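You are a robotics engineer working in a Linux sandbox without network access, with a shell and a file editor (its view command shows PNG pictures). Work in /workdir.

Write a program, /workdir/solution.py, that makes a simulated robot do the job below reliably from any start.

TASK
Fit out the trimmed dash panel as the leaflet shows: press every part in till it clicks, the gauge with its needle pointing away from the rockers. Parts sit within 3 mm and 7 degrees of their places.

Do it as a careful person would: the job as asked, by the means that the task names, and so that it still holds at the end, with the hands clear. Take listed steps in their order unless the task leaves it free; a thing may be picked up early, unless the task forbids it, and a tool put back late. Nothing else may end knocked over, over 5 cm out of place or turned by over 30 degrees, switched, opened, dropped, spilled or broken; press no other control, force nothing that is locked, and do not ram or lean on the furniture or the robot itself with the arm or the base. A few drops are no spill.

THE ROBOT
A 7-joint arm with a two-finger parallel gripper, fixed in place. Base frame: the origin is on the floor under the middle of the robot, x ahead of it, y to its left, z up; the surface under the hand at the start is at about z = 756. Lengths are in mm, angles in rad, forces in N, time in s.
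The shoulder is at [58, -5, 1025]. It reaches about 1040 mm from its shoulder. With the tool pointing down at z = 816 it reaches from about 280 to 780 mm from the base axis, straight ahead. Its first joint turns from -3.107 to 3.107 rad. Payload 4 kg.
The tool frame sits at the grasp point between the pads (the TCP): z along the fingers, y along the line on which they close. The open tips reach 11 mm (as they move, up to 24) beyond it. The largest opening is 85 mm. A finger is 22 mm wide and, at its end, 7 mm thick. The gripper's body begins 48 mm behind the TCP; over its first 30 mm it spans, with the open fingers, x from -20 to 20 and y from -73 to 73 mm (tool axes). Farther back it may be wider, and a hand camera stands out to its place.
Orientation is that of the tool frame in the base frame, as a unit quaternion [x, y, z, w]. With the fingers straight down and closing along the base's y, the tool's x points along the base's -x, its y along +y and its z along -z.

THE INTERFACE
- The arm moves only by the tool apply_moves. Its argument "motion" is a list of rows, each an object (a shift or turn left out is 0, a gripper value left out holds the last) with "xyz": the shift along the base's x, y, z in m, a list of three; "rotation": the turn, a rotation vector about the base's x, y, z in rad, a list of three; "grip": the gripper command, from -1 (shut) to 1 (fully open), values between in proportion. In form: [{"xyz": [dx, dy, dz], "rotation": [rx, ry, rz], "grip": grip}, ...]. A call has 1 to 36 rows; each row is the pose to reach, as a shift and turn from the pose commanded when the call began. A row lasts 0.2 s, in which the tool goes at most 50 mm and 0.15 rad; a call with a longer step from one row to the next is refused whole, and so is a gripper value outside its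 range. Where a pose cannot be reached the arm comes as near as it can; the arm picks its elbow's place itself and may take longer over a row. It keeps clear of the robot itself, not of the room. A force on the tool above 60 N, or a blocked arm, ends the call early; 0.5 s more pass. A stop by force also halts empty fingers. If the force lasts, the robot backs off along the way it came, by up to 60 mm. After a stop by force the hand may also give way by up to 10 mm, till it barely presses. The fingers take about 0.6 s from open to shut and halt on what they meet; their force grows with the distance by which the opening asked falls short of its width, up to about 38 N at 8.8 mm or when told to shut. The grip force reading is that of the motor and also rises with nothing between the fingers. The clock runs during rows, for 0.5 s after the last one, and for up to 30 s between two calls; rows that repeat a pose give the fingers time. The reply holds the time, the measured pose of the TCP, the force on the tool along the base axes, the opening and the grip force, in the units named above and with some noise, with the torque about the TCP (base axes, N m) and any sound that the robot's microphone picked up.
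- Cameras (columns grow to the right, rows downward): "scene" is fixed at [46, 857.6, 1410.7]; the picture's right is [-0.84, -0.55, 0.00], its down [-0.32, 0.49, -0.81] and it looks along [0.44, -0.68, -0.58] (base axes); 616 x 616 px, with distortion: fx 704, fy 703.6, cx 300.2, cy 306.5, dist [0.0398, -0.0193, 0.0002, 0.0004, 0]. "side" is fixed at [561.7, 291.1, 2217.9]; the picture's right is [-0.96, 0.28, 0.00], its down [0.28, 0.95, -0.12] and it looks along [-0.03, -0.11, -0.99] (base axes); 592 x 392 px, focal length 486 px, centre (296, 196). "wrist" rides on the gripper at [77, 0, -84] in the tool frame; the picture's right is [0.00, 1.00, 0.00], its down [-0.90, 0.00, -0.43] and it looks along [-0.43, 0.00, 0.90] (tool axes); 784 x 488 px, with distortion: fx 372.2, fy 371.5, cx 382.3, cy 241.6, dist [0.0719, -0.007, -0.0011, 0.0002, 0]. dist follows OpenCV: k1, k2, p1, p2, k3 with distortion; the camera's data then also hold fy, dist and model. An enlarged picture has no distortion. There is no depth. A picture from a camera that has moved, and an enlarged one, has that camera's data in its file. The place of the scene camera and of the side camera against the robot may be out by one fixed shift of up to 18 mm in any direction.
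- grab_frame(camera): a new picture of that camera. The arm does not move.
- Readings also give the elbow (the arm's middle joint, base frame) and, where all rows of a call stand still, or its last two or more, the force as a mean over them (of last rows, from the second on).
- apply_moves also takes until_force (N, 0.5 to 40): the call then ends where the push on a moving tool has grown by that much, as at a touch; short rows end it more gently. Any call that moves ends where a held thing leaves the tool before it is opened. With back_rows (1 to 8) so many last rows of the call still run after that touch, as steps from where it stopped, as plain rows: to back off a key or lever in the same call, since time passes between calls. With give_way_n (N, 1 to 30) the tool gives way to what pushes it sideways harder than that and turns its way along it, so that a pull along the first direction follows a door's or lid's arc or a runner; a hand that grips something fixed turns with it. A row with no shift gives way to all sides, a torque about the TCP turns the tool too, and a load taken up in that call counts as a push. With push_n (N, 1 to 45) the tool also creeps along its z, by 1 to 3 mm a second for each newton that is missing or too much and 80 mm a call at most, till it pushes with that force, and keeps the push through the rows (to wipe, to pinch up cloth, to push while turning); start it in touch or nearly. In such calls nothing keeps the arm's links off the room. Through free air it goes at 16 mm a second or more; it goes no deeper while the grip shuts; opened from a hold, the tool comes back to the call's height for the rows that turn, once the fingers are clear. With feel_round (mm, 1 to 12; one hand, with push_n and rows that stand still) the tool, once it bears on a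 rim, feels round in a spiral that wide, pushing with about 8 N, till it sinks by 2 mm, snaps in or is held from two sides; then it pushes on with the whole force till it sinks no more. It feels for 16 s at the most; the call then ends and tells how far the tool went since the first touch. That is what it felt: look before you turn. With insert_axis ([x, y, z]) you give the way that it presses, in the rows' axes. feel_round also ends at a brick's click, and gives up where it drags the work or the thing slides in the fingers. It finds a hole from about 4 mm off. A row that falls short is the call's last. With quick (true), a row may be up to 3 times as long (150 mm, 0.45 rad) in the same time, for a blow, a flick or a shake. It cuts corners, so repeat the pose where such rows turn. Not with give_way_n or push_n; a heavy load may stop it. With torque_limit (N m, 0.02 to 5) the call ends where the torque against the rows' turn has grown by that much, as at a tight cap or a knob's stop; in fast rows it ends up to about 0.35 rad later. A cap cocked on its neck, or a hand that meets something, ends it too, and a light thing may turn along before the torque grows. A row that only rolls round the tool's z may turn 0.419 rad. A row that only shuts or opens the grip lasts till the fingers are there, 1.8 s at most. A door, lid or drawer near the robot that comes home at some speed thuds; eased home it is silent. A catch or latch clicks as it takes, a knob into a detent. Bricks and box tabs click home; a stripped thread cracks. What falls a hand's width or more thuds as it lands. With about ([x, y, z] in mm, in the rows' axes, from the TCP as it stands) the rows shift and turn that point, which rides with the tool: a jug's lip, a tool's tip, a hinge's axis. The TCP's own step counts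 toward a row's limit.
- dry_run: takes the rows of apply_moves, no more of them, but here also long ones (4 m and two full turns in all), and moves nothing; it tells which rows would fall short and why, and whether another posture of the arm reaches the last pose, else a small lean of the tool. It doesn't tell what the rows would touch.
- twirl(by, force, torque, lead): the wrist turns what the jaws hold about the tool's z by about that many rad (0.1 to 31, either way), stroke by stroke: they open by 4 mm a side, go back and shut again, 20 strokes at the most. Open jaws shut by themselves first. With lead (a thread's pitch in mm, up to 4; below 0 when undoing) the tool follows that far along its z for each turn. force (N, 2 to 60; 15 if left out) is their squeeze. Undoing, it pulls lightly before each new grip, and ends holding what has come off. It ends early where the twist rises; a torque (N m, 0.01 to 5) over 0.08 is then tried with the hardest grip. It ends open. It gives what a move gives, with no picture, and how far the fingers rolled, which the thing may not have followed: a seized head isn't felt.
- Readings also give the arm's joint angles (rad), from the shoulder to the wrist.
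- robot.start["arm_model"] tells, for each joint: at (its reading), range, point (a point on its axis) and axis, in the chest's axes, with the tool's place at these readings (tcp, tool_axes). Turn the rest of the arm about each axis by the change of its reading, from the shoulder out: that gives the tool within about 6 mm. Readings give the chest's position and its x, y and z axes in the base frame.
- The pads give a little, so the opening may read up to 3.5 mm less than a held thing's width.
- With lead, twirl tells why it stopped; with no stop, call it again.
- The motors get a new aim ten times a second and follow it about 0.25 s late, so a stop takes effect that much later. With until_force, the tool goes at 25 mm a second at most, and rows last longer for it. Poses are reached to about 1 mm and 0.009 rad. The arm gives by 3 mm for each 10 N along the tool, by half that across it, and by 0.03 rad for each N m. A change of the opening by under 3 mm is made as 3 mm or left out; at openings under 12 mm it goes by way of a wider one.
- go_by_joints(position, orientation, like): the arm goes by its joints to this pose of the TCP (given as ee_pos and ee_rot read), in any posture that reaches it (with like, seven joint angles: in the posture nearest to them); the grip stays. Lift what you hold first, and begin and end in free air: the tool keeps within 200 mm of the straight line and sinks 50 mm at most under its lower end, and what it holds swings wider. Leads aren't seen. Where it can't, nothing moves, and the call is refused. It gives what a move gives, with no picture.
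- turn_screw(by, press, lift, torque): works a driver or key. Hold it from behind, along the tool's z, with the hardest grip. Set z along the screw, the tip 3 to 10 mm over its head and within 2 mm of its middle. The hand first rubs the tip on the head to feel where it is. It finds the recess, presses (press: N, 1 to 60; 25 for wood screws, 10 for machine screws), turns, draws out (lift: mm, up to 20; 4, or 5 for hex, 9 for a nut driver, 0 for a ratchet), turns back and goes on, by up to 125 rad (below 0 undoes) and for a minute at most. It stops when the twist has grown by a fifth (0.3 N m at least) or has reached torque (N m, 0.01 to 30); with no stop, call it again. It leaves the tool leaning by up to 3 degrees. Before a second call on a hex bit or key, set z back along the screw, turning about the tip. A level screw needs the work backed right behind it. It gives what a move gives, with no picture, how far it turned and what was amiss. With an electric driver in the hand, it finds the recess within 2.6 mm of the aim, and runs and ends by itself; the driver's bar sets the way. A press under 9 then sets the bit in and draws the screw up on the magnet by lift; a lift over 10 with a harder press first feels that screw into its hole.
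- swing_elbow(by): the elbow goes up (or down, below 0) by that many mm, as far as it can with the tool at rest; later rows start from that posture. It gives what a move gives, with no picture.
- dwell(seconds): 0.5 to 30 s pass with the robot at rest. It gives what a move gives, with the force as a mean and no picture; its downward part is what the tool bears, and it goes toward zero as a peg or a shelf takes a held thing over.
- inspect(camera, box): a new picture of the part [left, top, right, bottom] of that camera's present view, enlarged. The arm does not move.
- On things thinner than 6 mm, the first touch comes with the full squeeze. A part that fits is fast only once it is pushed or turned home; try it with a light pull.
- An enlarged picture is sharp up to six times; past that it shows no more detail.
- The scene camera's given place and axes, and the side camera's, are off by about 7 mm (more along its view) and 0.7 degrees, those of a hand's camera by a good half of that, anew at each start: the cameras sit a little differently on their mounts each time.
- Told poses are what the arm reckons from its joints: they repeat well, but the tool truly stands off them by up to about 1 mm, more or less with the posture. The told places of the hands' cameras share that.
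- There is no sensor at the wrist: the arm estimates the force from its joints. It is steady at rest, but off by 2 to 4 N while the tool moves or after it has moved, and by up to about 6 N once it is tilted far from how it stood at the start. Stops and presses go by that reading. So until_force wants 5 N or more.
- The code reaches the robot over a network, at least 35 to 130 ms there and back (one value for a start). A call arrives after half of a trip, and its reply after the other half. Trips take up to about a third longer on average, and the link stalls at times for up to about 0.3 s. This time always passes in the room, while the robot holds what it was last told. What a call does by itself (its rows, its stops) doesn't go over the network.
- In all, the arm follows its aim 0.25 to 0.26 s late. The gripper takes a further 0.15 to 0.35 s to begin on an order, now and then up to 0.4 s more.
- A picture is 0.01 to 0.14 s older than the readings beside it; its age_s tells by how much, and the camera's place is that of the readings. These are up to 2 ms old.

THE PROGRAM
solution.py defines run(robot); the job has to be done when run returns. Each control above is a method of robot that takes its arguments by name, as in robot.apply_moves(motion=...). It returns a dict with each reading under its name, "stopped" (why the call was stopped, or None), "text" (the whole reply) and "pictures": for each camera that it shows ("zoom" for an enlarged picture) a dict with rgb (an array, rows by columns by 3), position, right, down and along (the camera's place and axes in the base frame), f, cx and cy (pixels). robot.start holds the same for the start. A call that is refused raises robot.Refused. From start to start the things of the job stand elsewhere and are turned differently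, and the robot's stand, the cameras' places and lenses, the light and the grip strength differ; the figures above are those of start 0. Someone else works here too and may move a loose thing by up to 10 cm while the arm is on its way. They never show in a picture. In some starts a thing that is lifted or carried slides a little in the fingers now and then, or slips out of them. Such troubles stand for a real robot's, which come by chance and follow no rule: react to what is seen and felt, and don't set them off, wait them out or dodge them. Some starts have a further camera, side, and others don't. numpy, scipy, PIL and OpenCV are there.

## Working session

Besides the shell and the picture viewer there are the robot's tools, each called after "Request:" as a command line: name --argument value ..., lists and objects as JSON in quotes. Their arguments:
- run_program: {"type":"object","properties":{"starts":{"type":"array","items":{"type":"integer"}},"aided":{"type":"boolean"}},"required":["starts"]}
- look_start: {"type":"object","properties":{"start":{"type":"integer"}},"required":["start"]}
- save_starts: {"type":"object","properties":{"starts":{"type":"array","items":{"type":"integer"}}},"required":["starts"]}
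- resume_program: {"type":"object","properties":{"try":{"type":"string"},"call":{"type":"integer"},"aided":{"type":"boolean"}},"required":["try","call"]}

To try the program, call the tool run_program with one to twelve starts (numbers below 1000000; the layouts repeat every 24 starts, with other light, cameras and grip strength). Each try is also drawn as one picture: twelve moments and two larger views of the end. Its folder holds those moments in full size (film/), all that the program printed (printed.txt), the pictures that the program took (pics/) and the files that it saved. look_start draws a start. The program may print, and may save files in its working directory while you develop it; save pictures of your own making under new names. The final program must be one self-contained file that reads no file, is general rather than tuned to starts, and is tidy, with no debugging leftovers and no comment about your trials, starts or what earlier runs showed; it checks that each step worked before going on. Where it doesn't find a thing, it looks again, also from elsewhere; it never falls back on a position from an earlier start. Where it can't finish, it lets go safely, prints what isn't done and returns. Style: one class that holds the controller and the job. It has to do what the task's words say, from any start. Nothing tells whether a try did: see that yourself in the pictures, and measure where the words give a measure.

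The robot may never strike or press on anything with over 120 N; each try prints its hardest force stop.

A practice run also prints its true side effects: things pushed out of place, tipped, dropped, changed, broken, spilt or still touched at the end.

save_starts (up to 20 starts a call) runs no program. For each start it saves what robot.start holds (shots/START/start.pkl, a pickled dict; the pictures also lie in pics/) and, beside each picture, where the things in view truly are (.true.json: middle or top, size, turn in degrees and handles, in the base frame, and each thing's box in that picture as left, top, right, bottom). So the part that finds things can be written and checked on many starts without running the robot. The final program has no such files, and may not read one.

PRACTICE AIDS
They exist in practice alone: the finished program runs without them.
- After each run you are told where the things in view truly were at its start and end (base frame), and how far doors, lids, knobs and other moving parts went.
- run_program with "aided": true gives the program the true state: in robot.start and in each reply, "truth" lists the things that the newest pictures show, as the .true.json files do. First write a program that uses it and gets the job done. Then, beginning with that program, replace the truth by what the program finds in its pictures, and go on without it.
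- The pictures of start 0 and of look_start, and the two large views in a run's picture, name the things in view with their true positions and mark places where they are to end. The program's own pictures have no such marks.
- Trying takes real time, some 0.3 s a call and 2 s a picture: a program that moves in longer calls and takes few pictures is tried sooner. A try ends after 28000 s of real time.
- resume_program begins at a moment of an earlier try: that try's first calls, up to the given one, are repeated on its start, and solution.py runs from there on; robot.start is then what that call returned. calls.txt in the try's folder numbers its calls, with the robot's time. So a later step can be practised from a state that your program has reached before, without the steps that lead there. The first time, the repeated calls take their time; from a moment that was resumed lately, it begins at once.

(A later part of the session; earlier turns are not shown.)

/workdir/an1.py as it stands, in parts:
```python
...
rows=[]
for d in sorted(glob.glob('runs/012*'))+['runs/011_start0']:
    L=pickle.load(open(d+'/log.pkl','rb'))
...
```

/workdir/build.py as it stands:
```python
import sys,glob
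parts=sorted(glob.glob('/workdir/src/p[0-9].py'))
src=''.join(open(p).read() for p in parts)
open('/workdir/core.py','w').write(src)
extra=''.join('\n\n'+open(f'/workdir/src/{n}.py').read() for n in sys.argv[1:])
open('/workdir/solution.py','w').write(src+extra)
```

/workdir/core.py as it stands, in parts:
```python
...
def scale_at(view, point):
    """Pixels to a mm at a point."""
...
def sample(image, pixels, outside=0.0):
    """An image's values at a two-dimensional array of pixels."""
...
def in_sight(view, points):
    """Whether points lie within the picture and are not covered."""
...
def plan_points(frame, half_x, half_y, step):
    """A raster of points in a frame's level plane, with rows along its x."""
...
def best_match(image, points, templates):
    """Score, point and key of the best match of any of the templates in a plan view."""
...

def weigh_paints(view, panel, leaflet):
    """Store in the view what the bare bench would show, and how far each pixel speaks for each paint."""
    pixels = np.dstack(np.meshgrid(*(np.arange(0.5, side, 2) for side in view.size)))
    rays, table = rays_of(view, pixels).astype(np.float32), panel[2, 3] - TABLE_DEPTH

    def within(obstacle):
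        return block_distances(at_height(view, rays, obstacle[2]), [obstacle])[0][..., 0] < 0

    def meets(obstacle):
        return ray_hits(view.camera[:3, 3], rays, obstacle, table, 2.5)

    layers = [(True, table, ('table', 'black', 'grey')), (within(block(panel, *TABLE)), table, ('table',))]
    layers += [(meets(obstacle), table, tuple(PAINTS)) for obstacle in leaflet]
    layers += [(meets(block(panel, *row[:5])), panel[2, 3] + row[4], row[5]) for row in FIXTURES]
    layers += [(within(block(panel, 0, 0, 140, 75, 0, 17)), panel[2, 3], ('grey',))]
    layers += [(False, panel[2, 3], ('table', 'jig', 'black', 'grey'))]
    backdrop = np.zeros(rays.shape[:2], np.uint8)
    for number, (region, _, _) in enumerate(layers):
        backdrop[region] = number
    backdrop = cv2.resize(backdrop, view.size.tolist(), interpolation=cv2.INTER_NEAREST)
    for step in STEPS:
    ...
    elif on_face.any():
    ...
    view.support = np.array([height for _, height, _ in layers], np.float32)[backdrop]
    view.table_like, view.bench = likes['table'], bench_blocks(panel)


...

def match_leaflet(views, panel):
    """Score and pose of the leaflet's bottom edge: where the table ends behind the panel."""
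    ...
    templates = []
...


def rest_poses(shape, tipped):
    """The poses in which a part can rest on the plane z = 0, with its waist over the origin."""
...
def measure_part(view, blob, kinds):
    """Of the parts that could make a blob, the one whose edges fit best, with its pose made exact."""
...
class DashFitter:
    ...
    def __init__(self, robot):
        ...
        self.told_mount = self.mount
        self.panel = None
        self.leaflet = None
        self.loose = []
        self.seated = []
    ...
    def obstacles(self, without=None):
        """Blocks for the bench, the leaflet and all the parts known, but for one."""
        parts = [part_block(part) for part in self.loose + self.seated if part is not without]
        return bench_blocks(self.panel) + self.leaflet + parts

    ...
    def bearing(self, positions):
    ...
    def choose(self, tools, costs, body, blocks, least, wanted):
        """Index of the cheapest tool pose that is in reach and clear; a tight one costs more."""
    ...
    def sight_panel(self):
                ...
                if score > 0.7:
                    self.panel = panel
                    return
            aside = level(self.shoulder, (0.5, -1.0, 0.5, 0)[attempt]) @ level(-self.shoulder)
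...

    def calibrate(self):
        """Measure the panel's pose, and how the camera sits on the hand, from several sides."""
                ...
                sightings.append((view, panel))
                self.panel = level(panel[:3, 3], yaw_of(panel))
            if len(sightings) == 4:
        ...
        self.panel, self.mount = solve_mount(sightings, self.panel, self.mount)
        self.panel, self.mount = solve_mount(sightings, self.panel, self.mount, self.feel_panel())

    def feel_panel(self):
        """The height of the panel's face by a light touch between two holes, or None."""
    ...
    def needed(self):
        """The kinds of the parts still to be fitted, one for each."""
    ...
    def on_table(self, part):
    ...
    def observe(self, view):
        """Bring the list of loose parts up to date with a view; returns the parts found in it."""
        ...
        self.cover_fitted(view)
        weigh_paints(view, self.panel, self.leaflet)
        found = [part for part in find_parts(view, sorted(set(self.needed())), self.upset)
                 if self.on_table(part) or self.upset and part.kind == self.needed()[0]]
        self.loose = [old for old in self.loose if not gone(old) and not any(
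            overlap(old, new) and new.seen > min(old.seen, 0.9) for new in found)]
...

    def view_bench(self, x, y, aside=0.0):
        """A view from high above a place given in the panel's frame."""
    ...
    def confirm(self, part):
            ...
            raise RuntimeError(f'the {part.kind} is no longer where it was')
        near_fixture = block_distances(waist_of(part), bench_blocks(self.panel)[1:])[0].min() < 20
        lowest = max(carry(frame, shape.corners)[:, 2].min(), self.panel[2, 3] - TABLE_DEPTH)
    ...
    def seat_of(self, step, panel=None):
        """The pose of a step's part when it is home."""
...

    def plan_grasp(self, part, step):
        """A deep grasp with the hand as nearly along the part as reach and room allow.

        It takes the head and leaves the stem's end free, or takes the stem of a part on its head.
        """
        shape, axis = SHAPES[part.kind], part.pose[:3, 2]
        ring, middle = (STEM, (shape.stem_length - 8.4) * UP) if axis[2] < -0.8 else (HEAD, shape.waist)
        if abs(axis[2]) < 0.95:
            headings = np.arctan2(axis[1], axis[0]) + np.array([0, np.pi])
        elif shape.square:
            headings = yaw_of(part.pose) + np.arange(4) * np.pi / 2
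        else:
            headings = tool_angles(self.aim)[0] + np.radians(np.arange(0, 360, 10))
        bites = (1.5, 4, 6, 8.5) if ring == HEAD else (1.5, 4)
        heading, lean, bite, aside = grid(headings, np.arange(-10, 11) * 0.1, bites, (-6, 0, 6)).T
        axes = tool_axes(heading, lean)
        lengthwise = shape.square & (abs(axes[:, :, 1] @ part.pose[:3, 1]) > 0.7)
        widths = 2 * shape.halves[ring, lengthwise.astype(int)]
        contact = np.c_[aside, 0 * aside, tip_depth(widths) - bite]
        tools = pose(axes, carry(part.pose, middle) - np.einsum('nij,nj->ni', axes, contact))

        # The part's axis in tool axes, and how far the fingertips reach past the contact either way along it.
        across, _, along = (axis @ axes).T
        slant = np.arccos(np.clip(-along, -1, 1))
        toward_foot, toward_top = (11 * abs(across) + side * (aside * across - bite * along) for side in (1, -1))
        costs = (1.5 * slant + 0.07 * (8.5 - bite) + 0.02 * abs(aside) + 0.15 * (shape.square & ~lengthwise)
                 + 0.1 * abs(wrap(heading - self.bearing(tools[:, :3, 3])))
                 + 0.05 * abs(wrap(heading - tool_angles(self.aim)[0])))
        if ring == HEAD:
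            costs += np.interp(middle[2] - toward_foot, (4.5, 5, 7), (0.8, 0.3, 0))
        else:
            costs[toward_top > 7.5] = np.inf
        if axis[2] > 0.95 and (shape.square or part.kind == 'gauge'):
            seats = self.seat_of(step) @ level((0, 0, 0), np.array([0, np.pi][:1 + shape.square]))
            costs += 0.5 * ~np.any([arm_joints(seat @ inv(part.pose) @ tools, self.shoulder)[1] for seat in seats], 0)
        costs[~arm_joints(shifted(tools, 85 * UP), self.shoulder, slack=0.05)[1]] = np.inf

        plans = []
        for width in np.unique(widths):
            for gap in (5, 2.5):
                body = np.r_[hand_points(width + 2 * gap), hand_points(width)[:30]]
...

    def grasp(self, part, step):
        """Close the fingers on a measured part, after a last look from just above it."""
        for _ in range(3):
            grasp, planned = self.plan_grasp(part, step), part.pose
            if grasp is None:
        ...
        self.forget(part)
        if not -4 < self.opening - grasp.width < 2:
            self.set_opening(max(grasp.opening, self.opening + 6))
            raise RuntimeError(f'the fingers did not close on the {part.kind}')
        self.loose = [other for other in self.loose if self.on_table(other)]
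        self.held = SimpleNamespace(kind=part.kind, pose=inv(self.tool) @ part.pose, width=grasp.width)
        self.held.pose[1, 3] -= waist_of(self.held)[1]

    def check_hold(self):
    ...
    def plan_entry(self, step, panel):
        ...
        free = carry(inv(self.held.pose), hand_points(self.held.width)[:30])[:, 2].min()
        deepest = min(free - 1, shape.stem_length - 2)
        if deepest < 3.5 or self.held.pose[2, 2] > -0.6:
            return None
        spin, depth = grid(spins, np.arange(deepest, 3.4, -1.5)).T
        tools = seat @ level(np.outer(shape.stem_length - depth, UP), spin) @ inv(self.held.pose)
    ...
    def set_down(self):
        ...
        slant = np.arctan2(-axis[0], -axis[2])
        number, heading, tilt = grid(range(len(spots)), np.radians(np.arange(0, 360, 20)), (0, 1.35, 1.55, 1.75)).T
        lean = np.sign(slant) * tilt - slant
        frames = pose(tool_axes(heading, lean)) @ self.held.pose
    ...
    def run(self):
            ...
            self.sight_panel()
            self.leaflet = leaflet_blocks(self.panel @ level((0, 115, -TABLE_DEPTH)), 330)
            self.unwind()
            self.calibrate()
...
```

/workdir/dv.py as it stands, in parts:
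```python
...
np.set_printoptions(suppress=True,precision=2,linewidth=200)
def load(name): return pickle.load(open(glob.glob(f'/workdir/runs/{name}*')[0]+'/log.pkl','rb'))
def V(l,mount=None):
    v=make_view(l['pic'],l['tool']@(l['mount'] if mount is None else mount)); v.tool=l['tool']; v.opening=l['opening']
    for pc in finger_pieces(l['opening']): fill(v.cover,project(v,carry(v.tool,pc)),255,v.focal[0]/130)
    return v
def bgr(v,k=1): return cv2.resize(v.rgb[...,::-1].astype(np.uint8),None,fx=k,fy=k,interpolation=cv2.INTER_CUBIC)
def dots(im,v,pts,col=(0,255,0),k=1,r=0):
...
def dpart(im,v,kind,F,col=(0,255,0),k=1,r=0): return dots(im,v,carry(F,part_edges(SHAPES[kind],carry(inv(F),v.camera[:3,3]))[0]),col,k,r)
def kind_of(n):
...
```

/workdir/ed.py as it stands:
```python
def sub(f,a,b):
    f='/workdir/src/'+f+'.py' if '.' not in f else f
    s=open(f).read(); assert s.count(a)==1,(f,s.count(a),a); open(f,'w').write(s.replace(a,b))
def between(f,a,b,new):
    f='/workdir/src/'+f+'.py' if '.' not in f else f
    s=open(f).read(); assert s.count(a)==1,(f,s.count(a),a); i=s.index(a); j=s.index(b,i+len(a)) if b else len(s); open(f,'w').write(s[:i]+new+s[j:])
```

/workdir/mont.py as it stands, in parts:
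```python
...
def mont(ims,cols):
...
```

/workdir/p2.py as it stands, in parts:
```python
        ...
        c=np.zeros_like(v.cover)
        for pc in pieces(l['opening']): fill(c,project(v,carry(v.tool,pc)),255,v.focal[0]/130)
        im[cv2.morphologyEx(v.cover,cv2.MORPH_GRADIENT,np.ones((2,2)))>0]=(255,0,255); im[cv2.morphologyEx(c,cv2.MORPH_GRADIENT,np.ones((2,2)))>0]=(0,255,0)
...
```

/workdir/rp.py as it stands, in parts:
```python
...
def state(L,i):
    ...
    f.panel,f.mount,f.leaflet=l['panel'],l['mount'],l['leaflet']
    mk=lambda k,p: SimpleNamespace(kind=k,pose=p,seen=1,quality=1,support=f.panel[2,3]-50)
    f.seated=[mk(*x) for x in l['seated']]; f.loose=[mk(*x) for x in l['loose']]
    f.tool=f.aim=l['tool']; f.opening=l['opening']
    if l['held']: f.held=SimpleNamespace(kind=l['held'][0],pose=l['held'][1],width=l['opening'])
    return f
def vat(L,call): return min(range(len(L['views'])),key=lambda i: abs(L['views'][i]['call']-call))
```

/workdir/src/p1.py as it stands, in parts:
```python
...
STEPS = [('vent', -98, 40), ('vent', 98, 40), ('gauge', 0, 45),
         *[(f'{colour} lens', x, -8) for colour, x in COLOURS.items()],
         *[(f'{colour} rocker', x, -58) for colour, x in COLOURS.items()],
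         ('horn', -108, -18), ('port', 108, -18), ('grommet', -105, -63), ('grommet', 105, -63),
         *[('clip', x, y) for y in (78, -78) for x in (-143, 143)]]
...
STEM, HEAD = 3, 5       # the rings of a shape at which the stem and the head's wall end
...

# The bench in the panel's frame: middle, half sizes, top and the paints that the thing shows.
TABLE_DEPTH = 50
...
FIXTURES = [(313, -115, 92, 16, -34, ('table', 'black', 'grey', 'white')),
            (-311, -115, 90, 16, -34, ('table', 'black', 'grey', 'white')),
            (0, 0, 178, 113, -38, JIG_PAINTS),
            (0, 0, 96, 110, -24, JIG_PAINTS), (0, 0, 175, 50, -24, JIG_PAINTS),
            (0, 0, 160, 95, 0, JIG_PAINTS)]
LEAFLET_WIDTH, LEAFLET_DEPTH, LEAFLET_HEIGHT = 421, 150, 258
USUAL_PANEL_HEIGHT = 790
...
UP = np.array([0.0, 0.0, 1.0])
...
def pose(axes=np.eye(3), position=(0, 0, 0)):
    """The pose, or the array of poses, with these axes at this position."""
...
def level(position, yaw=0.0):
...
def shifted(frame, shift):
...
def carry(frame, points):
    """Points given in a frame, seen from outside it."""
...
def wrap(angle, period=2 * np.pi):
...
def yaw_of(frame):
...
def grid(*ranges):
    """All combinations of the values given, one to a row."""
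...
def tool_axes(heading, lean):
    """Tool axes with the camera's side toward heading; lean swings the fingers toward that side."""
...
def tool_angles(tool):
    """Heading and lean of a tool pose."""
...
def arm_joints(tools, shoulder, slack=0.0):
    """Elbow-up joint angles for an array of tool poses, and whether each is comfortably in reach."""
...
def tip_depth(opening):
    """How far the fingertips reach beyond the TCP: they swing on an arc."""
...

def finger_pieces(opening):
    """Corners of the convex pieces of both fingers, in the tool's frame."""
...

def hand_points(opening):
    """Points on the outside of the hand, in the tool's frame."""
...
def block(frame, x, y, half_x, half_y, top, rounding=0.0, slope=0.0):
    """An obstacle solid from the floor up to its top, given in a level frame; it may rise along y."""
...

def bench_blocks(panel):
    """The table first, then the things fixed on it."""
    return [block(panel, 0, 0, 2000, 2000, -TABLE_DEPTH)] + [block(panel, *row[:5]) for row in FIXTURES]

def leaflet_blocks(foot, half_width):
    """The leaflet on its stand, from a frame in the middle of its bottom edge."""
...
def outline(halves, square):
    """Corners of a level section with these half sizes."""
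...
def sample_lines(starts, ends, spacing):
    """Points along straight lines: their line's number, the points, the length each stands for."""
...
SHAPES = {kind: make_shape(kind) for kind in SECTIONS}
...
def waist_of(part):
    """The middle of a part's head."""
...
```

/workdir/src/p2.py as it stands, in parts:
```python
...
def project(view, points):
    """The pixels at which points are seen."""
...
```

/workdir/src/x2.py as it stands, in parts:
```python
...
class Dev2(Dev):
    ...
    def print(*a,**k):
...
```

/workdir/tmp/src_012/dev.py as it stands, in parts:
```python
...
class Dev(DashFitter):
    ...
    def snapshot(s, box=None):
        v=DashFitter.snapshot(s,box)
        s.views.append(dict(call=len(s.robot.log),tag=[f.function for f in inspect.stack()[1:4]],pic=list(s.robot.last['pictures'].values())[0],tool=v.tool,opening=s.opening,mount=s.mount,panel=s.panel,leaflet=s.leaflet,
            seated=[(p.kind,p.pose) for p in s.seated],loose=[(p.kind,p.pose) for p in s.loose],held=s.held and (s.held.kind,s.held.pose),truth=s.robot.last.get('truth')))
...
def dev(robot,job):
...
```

View /workdir/tmp/a.png

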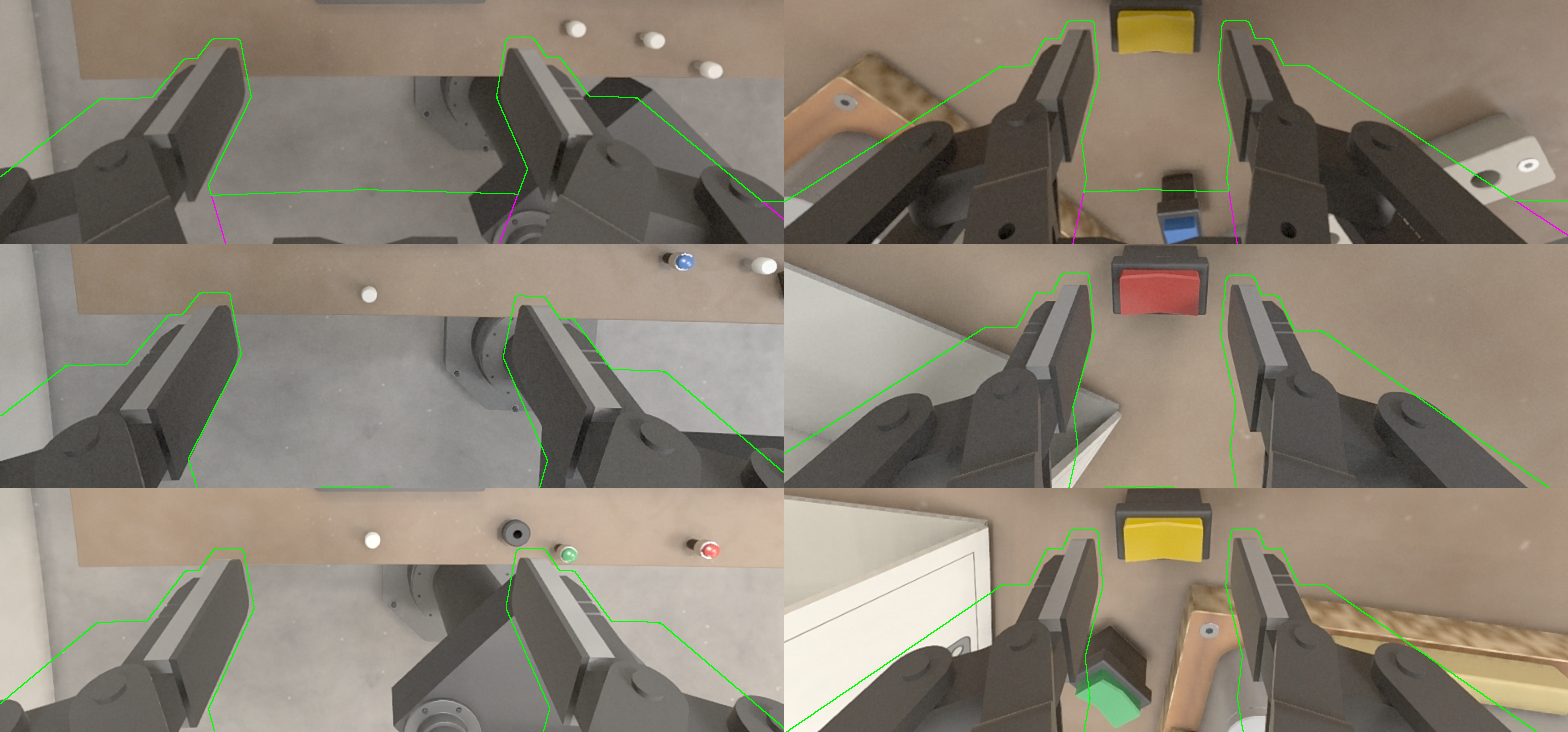

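```bash
cd /workdir && cat > e1.py <<'E'
from ed import *
between('p1','def finger_pieces','def hand_points','''def hand_pieces(opening):
    """Corners of the convex pieces of the fingers and the palm, in the tool's frame."""
    side, tip = opening / 2, tip_depth(opening)
    pieces = [grid((-11, 11), (side, side + 7), (tip, tip - 38)),
              grid((-7, 7), (side + 7, side + 14), (tip - 5, tip - 38)),
              np.r_[grid((-19, 19), (side - 2, side + 14), [tip - 36]),
                    grid((-19, 19), [min(side, 20)], [-55]),
                    grid((-12, 12), [side + 42], (tip - 48, -65))],
              grid((-33, 33), (0, 60), (-65, -90))]
    return pieces + [piece * [1, -1, 1] for piece in pieces]


''')
sub('p5','finger_pieces','hand_pieces'); sub('dv.py','finger_pieces','hand_pieces')
E
python e1.py && python build.py && sed -i 's/in pieces(l/in hand_pieces(l/' p2.py && python p2.py >/dev/null && cat > p3.py <<'E'
from rp import *
ims=[]
for d in sorted(glob.glob('runs/'+sys.argv[1]+'*')):
    L=pickle.load(open(d+'/log.pkl','rb')); n=0; ph=[]; tt=time.time()
    for i,l in enumerate(L['views']):
        if l['tag'][1] not in ('examine','view_bench','search') or i%int(sys.argv[2]): continue
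        f=state(L,i); f.upset=True; known=list(f.loose); f.loose=[]; v=V(l)
        if len(f.seated)==0 and l['tag'][1]=='view_bench': f.leaflet=L['views'][-1]['leaflet']
        found=f.observe(v); n+=1
        T=[(kind_of(t['name']),np.array(t['centre'])) for t in l['truth']+L['start']['truth']]
        for p in found:
            e=min([norm(c[:2]-waist_of(p)[:2]) for k,c in T if k==p.kind]+[99]+[norm(waist_of(q)-waist_of(p)) for q in known if q.kind==p.kind and q.kind!='grommet'])
            if e>20:
                ph.append(p); c=project(v,waist_of(p)); im=(255*(bgr(v)/255.)**0.7).astype(np.uint8); dpart(im,v,p.kind,p.pose)
                im=cv2.resize(cv2.getRectSubPix(im,(110,110),tuple(c.astype(float))),(165,165)); cv2.putText(im,'%s %s %d'%(p.kind[:9],d[14:],l['call']),(2,12),0,.42,(0,255,255),1); cv2.putText(im,'q%.2f s%.1f'%(p.quality,p.seen),(2,160),0,.42,(0,255,255),1); ims.append(im)
    print(d,n,'views',len(ph),'phantoms',round((time.time()-tt)/n,2))
if ims: cv2.imwrite('tmp/b.png',mont(ims[::max(1,len(ims)//48)][:56],8))
E
python p3.py 013 1
```

```text
runs/013_start0 24 views 16 phantoms 1.21
runs/013_start2 111 views 84 phantoms 0.54
runs/013_start3 30 views 21 phantoms 0.98
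runs/013_start4 24 views 35 phantoms 1.94
runs/013_start6 25 views 12 phantoms 1.17
```

View /workdir/tmp/b.png

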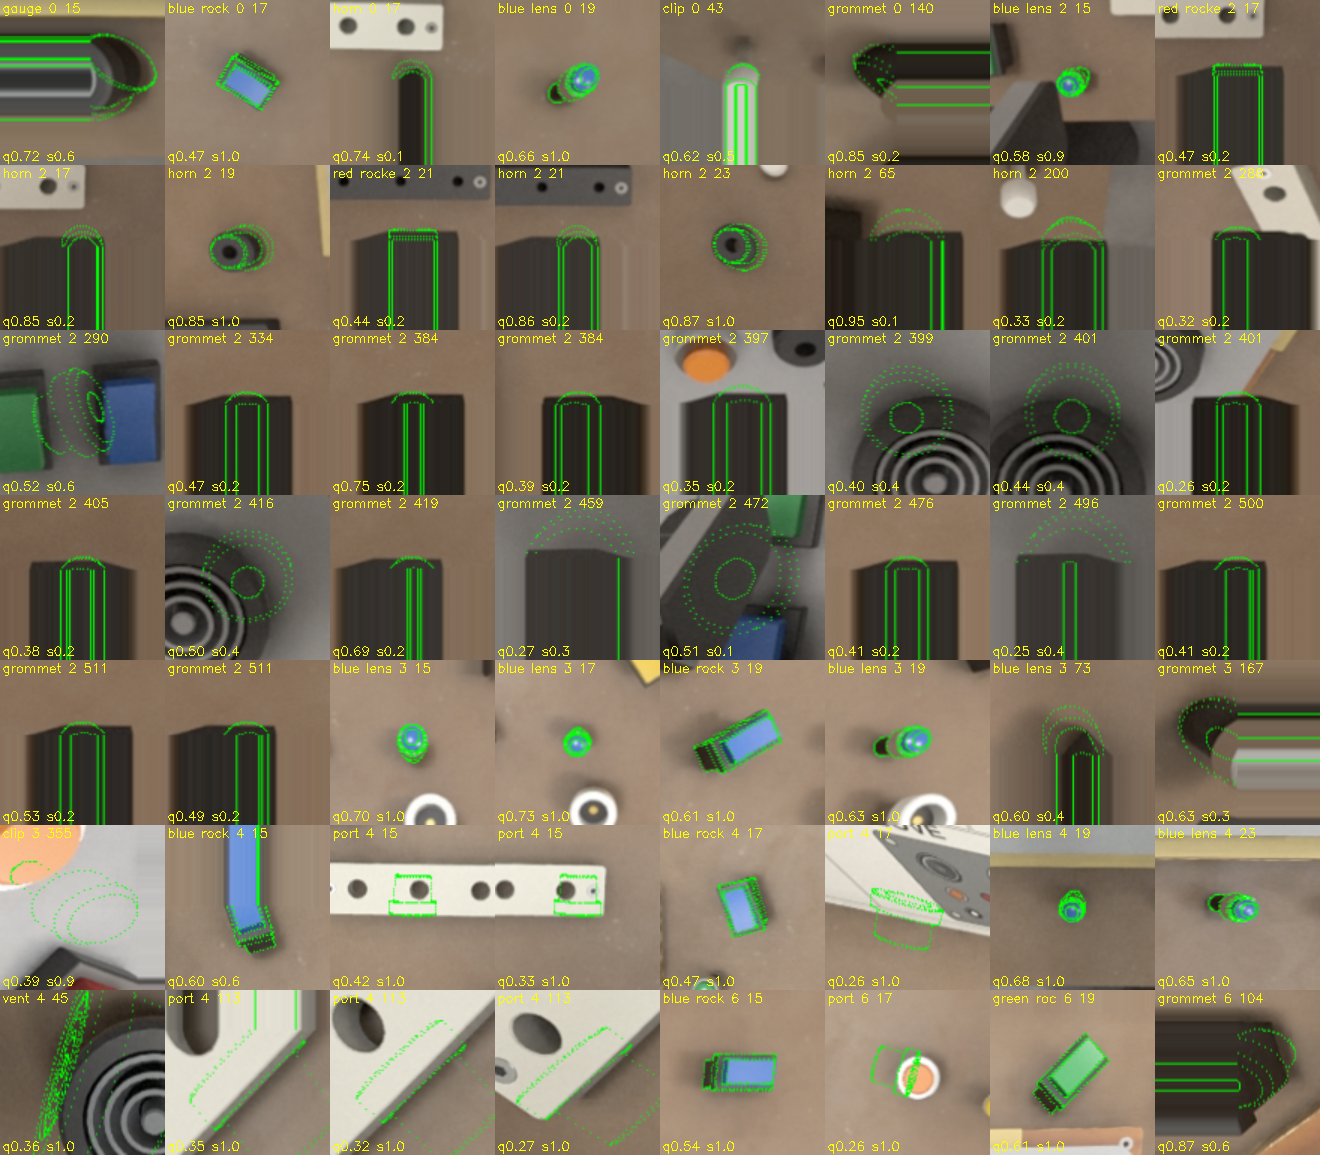

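```bash
cd /workdir && cat > p4.py <<'E'
from rp import *
ims=[]
for d in sorted(glob.glob('runs/012*')+glob.glob('runs/013_start0')):
    L=pickle.load(open(d+'/log.pkl','rb')); P=L['panel']
    pts=plan_points(P@level((0,-80,-34)),520,110,1.7)[::-1]; acc=0; W=0
    for l in L['views'][:12]:
        if l['call']>23 or 'calibrate' in l['tag']: continue
        v=V(l,L['mount']); px=project(v,pts); w=(sample(v.cover,px,255)==0)*np.exp(-norm(pts[...,:2]-v.camera[:2,3],axis=2)/15)+1e-30
        acc=acc+sample(v.rgb,px)*w[...,None]; W=W+w
    im=np.ascontiguousarray((255*(acc/W[...,None]/255)**.7)[...,::-1].astype(np.uint8))
    for x,y,hx,hy,*_ in FIXTURES[:3]:
        c=lambda a,b:(int(im.shape[1]/2+a/1.7),int(im.shape[0]/2-(b+80)/1.7)); cv2.rectangle(im,c(x-hx,y-hy),c(x+hx,y+hy),(0,255,0),1)
    cv2.putText(im,d[14:],(2,20),0,.7,(0,255,255),2); ims.append(im)
cv2.imwrite('tmp/a.png',mont(ims,2))
E
python p4.py
```

```text
(no output)
```

View /workdir/tmp/a.png

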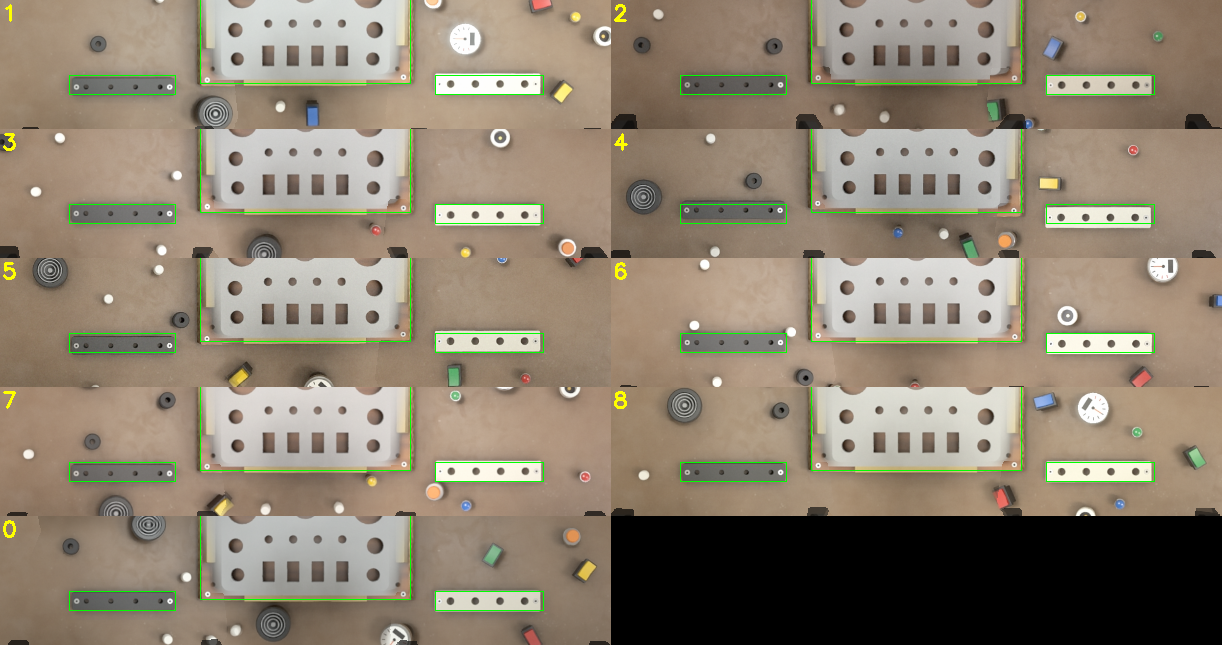

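```bash
cd /workdir && cat > e1.py <<'E'
from ed import *
sub('p1','grid((-33, 33), (0, 60), (-65, -90))','grid((-38, 38), (0, 60), (-70, -90))')
between('p1',"# The bench in the panel's frame","LEAFLET_WIDTH,",'''# The bench about the middle of the jig: middle, half sizes, top and the paints that the thing shows.
TABLE_DEPTH = 50
TABLE = (0, 135, 645, 346, -TABLE_DEPTH)
STRIP = (311, -115, 90, 15, -34, ('table', 'black', 'grey', 'white'))
JIG_PAINTS = ('table', 'jig', 'orange', 'yellow', 'black', 'grey', 'white')
FIXTURES = [STRIP, (-STRIP[0], *STRIP[1:]), (0, 0, 178, 113, -38, JIG_PAINTS),
            (0, 0, 96, 110, -24, JIG_PAINTS), (0, 0, 175, 50, -24, JIG_PAINTS),
            (0, 0, 160, 95, 0, JIG_PAINTS)]
''')
sub('p1','''def bench_blocks(panel):
    """The table first, then the things fixed on it."""
    return [block(panel, 0, 0, 2000, 2000, -TABLE_DEPTH)] + [block(panel, *row[:5]) for row in FIXTURES]''','''def bench_blocks(jig):
    """The table first, then the things fixed on it."""
    return [block(jig, 0, 0, 2000, 2000, -TABLE_DEPTH)] + [block(jig, *row[:5]) for row in FIXTURES]''')
sub('p3','def weigh_paints(view, panel, leaflet):','def weigh_paints(view, panel, jig, leaflet):')
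sub('p3','within(block(panel, *TABLE))','within(block(jig, *TABLE))')
sub('p3','meets(block(panel, *row[:5]))','meets(block(jig, *row[:5]))')
sub('p3',"likes['table'], bench_blocks(panel)","likes['table'], bench_blocks(jig)")
between('p3','def match_leaflet','def rest_poses','''def match_patch(views, frame, reach, regions, yaws, step):
    """Score and pose of a patch that hides the table, near a frame. regions(x, y) gives it and its surround."""
    points = plan_points(frame, *reach, step)
    image = sum(sample((1 - 2 * view.table_like) * (view.cover == 0) * (view.support < frame[2, 3] + 40),
                       project(view, points)) for view in views)
    templates = []
    for yaw in np.radians(yaws):
        x, y, _ = np.moveaxis(plan_points(level((0, 0, 0), -yaw), *reach, step), -1, 0)
        patch, around = regions(x, y)
        templates.append((yaw, patch / patch.sum() - (around & ~patch) / (around & ~patch).sum()))
    score, point, yaw = best_match(np.pad(np.clip(image, -1, 1)[1:-1], ((1, 1), (0, 0))), points, templates)
    return score, level(point, yaw_of(frame) + yaw)


def match_leaflet(views, panel):
    """The blocks of the leaflet, from where the table ends behind the panel, or None."""
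    def regions(x, y):
        beyond = abs(x) - LEAFLET_WIDTH / 2
        return (beyond < 0) & (abs(y - 15) < 15), (beyond < 30) & (abs(y) < 30)

    behind = panel @ level((0, 250, -TABLE_DEPTH))
    score, foot = match_patch(views, behind, (620, 150), regions, np.arange(-21, 22, 1.5), 4)
    return leaflet_blocks(foot, LEAFLET_WIDTH / 2 + 10) if score > 1.0 else None


def match_jig(views, panel):
    """The frame of the jig, in which the panel lies loose, from the strips on either side of it."""
    def regions(x, y):
        beyond = np.maximum(abs(abs(x) - STRIP[0]) - STRIP[2], abs(y) - STRIP[3] - 3)
        return beyond < 0, beyond < 8

    between = level((0, STRIP[1], (STRIP[4] - TABLE_DEPTH) / 2))
    _, frame = match_patch(views, panel @ between, (430, 45), regions, np.arange(-1.6, 1.7, 0.2), 1.2)
    jig = frame @ inv(between)
    return jig if norm((jig - panel)[:3, 3]) < 6 else panel


''')
sub('p5','''        self.panel = None
''','''        self.panel = None
        self.jig = None
''')
sub('p5','return bench_blocks(self.panel) + self.leaflet + parts','return bench_blocks(self.jig) + self.leaflet + parts')
sub('p5','''                    self.panel = panel
                    return''','''                    self.panel = self.jig = panel
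                    self.leaflet = leaflet_blocks(panel @ level((0, 115, -TABLE_DEPTH)), 330)
                    return''')
sub('p5','self.panel = level(panel[:3, 3], yaw_of(panel))','self.panel = self.jig = level(panel[:3, 3], yaw_of(panel))')
sub('p5','''self.mount, self.feel_panel())
''','''self.mount, self.feel_panel())
        self.jig = self.panel
''')
sub('p6','''            self.leaflet = leaflet_blocks(self.panel @ level((0, 115, -TABLE_DEPTH)), 330)
''','')
sub('p6','''            weigh_paints(view, self.panel, self.leaflet)
        score, foot = match_leaflet(views, self.panel)
        self.leaflet = leaflet_blocks(foot, LEAFLET_WIDTH / 2 + 10) if score > 1.0 else self.leaflet
''','''            weigh_paints(view, self.panel, self.jig, self.leaflet)
        self.leaflet = match_leaflet(views, self.panel) or self.leaflet
        self.jig = match_jig(views, self.panel)
''')
sub('p6','''        weigh_paints(view, self.panel, self.leaflet)
        found''','''        weigh_paints(view, self.panel, self.jig, self.leaflet)
        found''')
sub('p6','bench_blocks(self.panel)[1:]','bench_blocks(self.jig)[1:]')
sub('p6','''if self.on_table(part) or self.upset and part.kind == self.needed()[0]]''','''if part.seen > 0.4 and (self.on_table(part) or self.upset and part.kind == self.needed()[0])]''')
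sub('src/dev.py','panel=s.panel,leaflet','panel=s.panel,jig=s.jig,leaflet')
sub('rp.py',"    mk=lambda","    f.jig=l.get('jig',f.panel)\n    mk=lambda")
E
python e1.py && python build.py && cat > p5.py <<'E'
from rp import *
ims=[]
for d in sorted(glob.glob('runs/013*')):
    L=pickle.load(open(d+'/log.pkl','rb')); P=L['panel']
    ls=[l for l in L['views'][:12] if l['tag'][1]=='view_bench']; vs=[V(l) for l in ls]
    for v in vs: weigh_paints(v,P,P,ls[0]['leaflet'])
    t=time.time(); J=match_jig(vs,P); lf=match_leaflet(vs,P); print(d,(inv(P)@J)[:3,3],np.degrees(yaw_of(inv(P)@J)).round(2),np.array(lf)[0,:4]-np.array(L['views'][-1]['leaflet'])[0,:4],round(time.time()-t,1))
    for sx in (1,-1):
        c=carry(J,(sx*311,-115,-34)); best=None
        for l in L['views']:
            if l['tag'][1] not in('examine',): continue
            v=V(l); cs=carry(J,np.c_[outline((90,15),True)+(sx*311,-115),np.full(8,-34)])
            sc=in_sight(v,cs).sum()+scale_at(v,c)/10
            if best is None or sc>best[0]: best=sc,v,cs
        _,v,cs=best; im=bgr(v)
        for z in (0,-16): dots(im,v,sample_lines(cs,np.roll(cs,1,0),3)[1]+z*UP,(0,255,0) if z==0 else (0,0,255))
        ims.append(cv2.getRectSubPix(im,(400,300),tuple(np.clip(project(v,c),(200,150),(584,338)).astype(float))))
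cv2.imwrite('tmp/a.png',mont(ims,4))
E
python p5.py
```

```text
runs/013_start0 [ 0.4 -1.2  0. ] -0.2 [0. 0. 0. 0.] 0.3
runs/013_start2 [-0.  -1.2  0. ] 0.0 [0. 0. 0. 0.] 0.3
runs/013_start3 [ 0.  -2.4  0. ] 0.0 [0. 0. 0. 0.] 0.2
runs/013_start4 [ 4.41 -1.22  0.  ] -1.0 [0. 0. 0. 0.] 0.3
runs/013_start6 [ 2.  -1.2  0. ] -0.4 [0. 0. 0. 0.] 0.2
```

View /workdir/tmp/a.png

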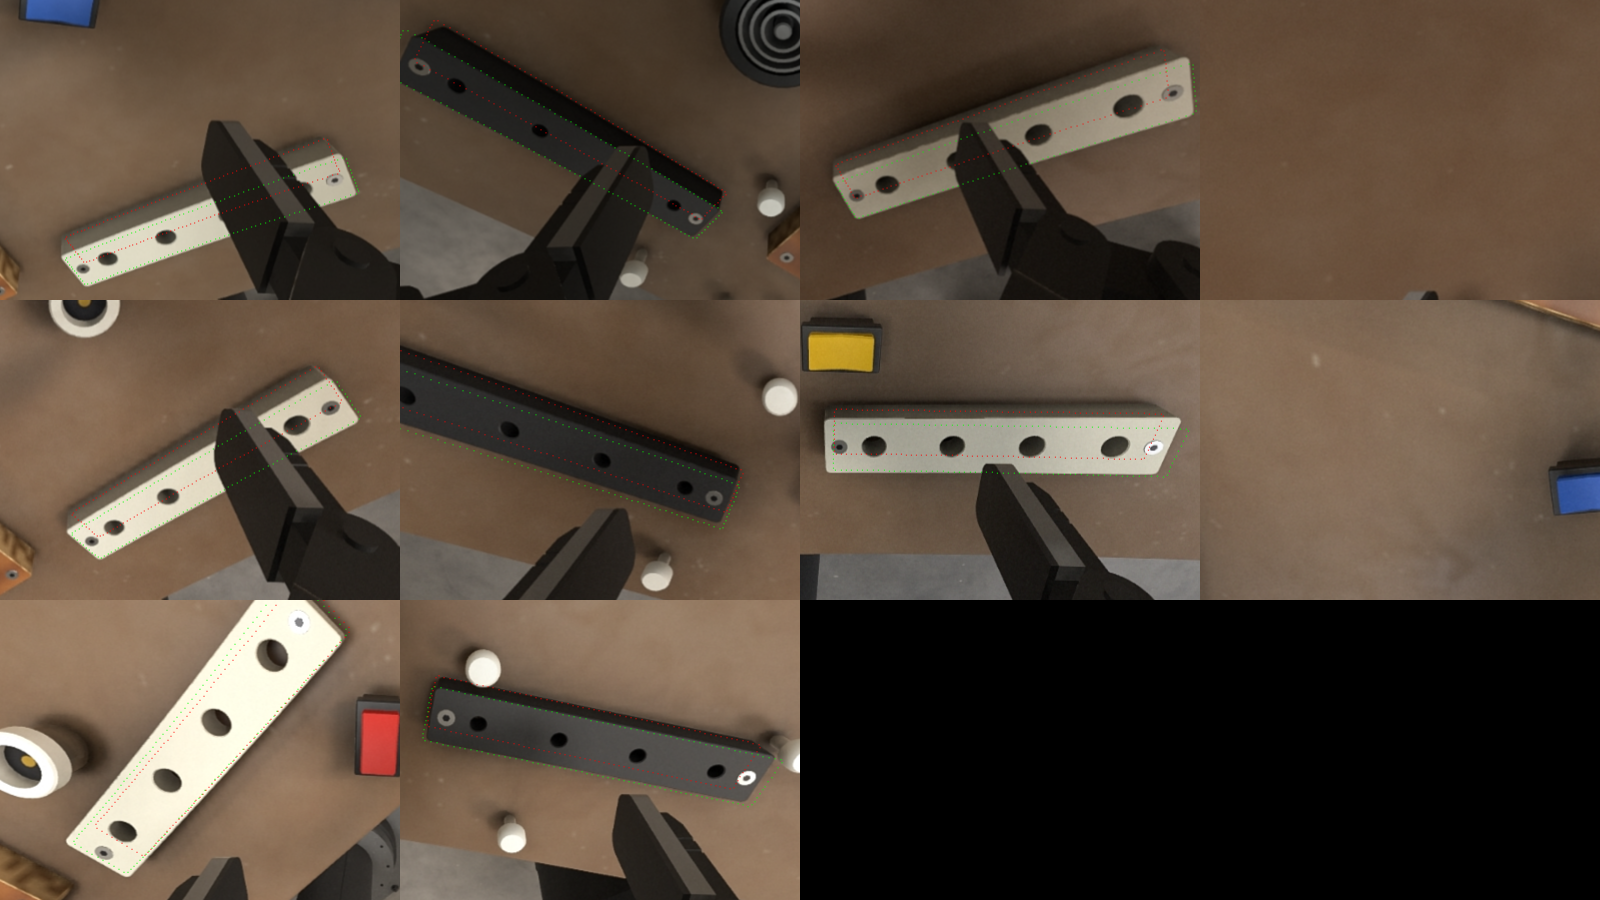

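```bash
cd /workdir && cat > e1.py <<'E'
from ed import *
sub('p1','''STRIP = (311, -115, 90, 15, -34, ('table', 'black', 'grey', 'white'))
JIG_PAINTS = ('table', 'jig', 'orange', 'yellow', 'black', 'grey', 'white')
FIXTURES = [STRIP, (-STRIP[0], *STRIP[1:]), (0, 0, 178, 113, -38, JIG_PAINTS),
            (0, 0, 96, 110, -24, JIG_PAINTS), (0, 0, 175, 50, -24, JIG_PAINTS),
            (0, 0, 160, 95, 0, JIG_PAINTS)]
''','''STRIPS = [(311, -115, 90.5, 18, -34, ('table', 'black', 'grey', 'white')),
          (-311, -115, 90.5, 15.5, -34, ('table', 'black', 'grey', 'white'))]
JIG_PAINTS = ('table', 'jig', 'orange', 'yellow', 'black', 'grey', 'white')
FIXTURES = [*STRIPS, (0, 0, 178, 113, -38, JIG_PAINTS), (0, 0, 96, 110, -24, JIG_PAINTS),
            (0, 0, 175, 50, -24, JIG_PAINTS), (0, 0, 160, 95, 0, JIG_PAINTS)]
''')
between('p3','def match_jig','def rest_poses','''def match_jig(views, panel):
    """The frame of the jig, in which the panel may lie turned a little, from the strips beside it."""
    middle_x, middle_y, half_x, half_y, top, _ = STRIPS[0]

    def regions(x, y):
        beyond = np.maximum(abs(abs(x) - middle_x) - half_x, abs(y) - half_y)
        return beyond < 0, beyond < 8

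    between = panel @ level((0, middle_y, (top - TABLE_DEPTH) / 2))
    _, frame = match_patch(views, between, (430, 45), regions, np.arange(-1.6, 1.7, 0.2), 1.2)
    return level(panel[:3, 3], yaw_of(frame))


''')

# grasp planning: a rough pinch as the fallback
between('p6','    def plan_grasp(','    def grasp(','''    def plan_grasp(self, part, step):
        """A deep grasp with the hand as nearly along the part as reach and room allow, or None.

        It takes the head and leaves the stem's end free, or takes the stem of a part on its head.
        """
        shape, axis = SHAPES[part.kind], part.pose[:3, 2]
        ring, middle = (STEM, (shape.stem_length - 8.4) * UP) if axis[2] < -0.8 else (HEAD, shape.waist)
        if abs(axis[2]) < 0.95:
            headings = np.arctan2(axis[1], axis[0]) + np.array([0, np.pi])
        elif shape.square:
            headings = yaw_of(part.pose) + np.arange(4) * np.pi / 2
        else:
            headings = tool_angles(self.aim)[0] + np.radians(np.arange(0, 360, 10))
        bites = (1.5, 4, 6, 8.5) if ring == HEAD else (1.5, 4)
        heading, lean, bite, aside = grid(headings, np.arange(-10, 11) * 0.1, bites, (-6, 0, 6)).T
        axes = tool_axes(heading, lean)
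        lengthwise = shape.square & (abs(axes[:, :, 1] @ part.pose[:3, 1]) > 0.7)
        widths = 2 * shape.halves[ring, lengthwise.astype(int)]
        contact = np.c_[aside, 0 * aside, tip_depth(widths) - bite]
        tools = pose(axes, carry(part.pose, middle) - np.einsum('nij,nj->ni', axes, contact))

        # The part's axis in tool axes, and how far the fingertips reach past the contact either way along it.
        across, _, along = (axis @ axes).T
        slant = np.arccos(np.clip(-along, -1, 1))
        toward_foot, toward_top = (11 * abs(across) + side * (aside * across - bite * along) for side in (1, -1))
        costs = 1.5 * slant + 0.07 * (8.5 - bite) + 0.02 * abs(aside) + 0.15 * (shape.square & ~lengthwise)
        if ring == HEAD:
            costs += np.interp(middle[2] - toward_foot, (4.5, 5, 7), (0.8, 0.3, 0))
        else:
            costs[toward_top > 7.5] = np.inf
        if axis[2] > 0.95 and (shape.square or part.kind == 'gauge'):
            seats = self.seat_of(step) @ level((0, 0, 0), np.array([0, np.pi][:1 + shape.square]))
            costs += 0.5 * ~np.any([arm_joints(seat @ inv(part.pose) @ tools, self.shoulder)[1] for seat in seats], 0)
        return self.best_grasp(part, tools, widths, costs, rough=False)

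    def plan_pinch(self, part):
        """Any hold from above by which a part can be lifted out of a tight place, or None."""
        corners = carry(part.pose, SHAPES[part.kind].corners)
        heading, lean, bite, aside = grid(np.radians(np.arange(0, 360, 10)), (-0.6, -0.3, 0, 0.3, 0.6),
                                          (-1, 2, 5), (-9, -5, 0, 5, 9)).T
        axes = tool_axes(heading, lean)
        spans = (corners - waist_of(part)) @ axes[:, :, 1].T
        widths = 2 * np.ceil(np.ptp(spans, axis=0) / 2)
        contact = np.c_[aside, (spans.max(0) + spans.min(0)) / 2, tip_depth(widths) - bite]
        tools = pose(axes, waist_of(part) - np.einsum('nij,nj->ni', axes, contact * [1, -1, 1]))
        skew = abs(np.sin(2 * np.arcsin(axes[:, :, 1] @ part.pose[:3, 2])))
        return self.best_grasp(part, tools, widths, 0.5 * skew + abs(lean) - 0.1 * bite + 0.04 * abs(aside), True)

    def best_grasp(self, part, tools, widths, costs, rough):
        """The cheapest of these grasps for which there is room, with the opening to go in by, or None."""
        headings = tool_angles(tools)[0]
        costs = (costs + 0.1 * abs(wrap(headings - self.bearing(tools[:, :3, 3])))
                 + 0.05 * abs(wrap(headings - tool_angles(self.aim)[0])))
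        costs[~arm_joints(shifted(tools, 85 * UP), self.shoulder, slack=0.05)[1]] = np.inf
        plans, blocks = [], self.obstacles(part)
        for width, gap in grid(np.unique(widths), (5, 2.5)):
            body = np.r_[hand_points(width + 2 * gap), hand_points(width)[:30]]
            best, cost = self.choose(tools, np.where(widths == width, costs, np.inf), body, blocks, 0.7, 5)
            plans.append((cost + 0.3 * (gap < 5), best, width + 2 * gap))
        _, best, opening = min(plans, key=lambda plan: plan[0])
        if best is None:
            return None
        return SimpleNamespace(tool=tools[best], width=widths[best], opening=opening, rough=rough)

''')
sub('p6','grasp, planned = self.plan_grasp(part, step), part.pose','grasp, planned = self.plan_grasp(part, step) or self.plan_pinch(part), part.pose')
sub('p6','''        if not -4 < self.opening - grasp.width < 2:
''','''        if not (6 if grasp.rough else grasp.width - 4) < self.opening < grasp.width + 2:
''')
sub('p6','''pose=inv(self.tool) @ part.pose, width=grasp.width)
        self.held.pose[1, 3] -= waist_of(self.held)[1]
''','''pose=inv(self.tool) @ part.pose, rough=grasp.rough,
                                    width=self.opening if grasp.rough else grasp.width)
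        self.held.pose[1, 3] -= waist_of(self.held)[1]
''')
sub('p6','''        deepest = min(free - 1, shape.stem_length - 2)
        if deepest < 3.5 or self.held.pose[2, 2] > -0.6:
            return None
        spin, depth = grid(spins, np.arange(deepest, 3.4, -1.5)).T''','''        deepest = min(free - 0.5, shape.stem_length - 2)
        if deepest < 2.6 or self.held.pose[2, 2] > -0.6 or self.held.rough:
            return None
        spin, depth = grid(spins, np.arange(deepest, 2.5, -1.5)).T''')
sub('p6','''        number, heading, tilt = grid(range(len(spots)), np.radians(np.arange(0, 360, 20)), (0, 1.35, 1.55, 1.75)).T
''','''        tilts = [abs(slant)] if self.held.rough else [0, 1.35, 1.55, 1.75]
        number, heading, tilt = grid(range(len(spots)), np.radians(np.arange(0, 360, 20)), tilts).T
''')
sub('rp.py',"width=l['opening'])","width=l['opening'],rough=False)")
E
python e1.py && python build.py && python p5.py && python p3.py 013 1 && cat > p6.py <<'E'
from rp import *
L=load('013_start2'); i=vat(L,355); l=L['views'][i]; f=state(L,i); f.upset=True; f.loose=[]; v=V(l); step=STEPS[len(f.seated)]
p=[q for q in f.observe(v) if q.kind=='grommet'][0]; m=measure_part(v,p.blob,['grommet','clip']); f.loose=[m]
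print(m.share,carry(inv(f.panel),waist_of(m)),f.panel[:3,:3].T@m.pose[:3,2])
t=time.time(); print(f.plan_grasp(m,step)); g=f.plan_pinch(m); print(g,np.array(tool_angles(g.tool))-[yaw_of(f.panel),0],carry(inv(g.tool),waist_of(m)),time.time()-t)
E
python p6.py
```

```text
runs/013_start0 [0. 0. 0.] -0.2 [0. 0. 0. 0.] 0.3
runs/013_start2 [-0.  0.  0.] 0.0 [0. 0. 0. 0.] 0.5
runs/013_start3 [ 0. -0.  0.] 0.0 [0. 0. 0. 0.] 0.4
runs/013_start4 [0. 0. 0.] -1.0 [0. 0. 0. 0.] 0.4
runs/013_start6 [ 0. -0.  0.] -0.4 [0. 0. 0. 0.] 0.4
runs/013_start0 24 views 12 phantoms 1.88
runs/013_start2 111 views 16 phantoms 0.66
runs/013_start3 30 views 13 phantoms 1.62
runs/013_start4 24 views 17 phantoms 2.66
runs/013_start6 25 views 9 phantoms 1.67
0.7521904735909271 [-364.84  -86.04  -35.78] [0.74 0.59 0.32]
None
namespace(tool=array([[  0.64,   0.77,   0.  ,  32.92],
       [  0.77,  -0.64,   0.  , 553.1 ],
       [  0.  ,   0.  ,  -1.  , 772.89],
       [  0.  ,   0.  ,   0.  ,   1.  ]]), width=np.float64(28.0), opening=np.float64(38.0), rough=True) [1.66 0.  ] [-5.    2.26 18.88] 0.333789587020874
```

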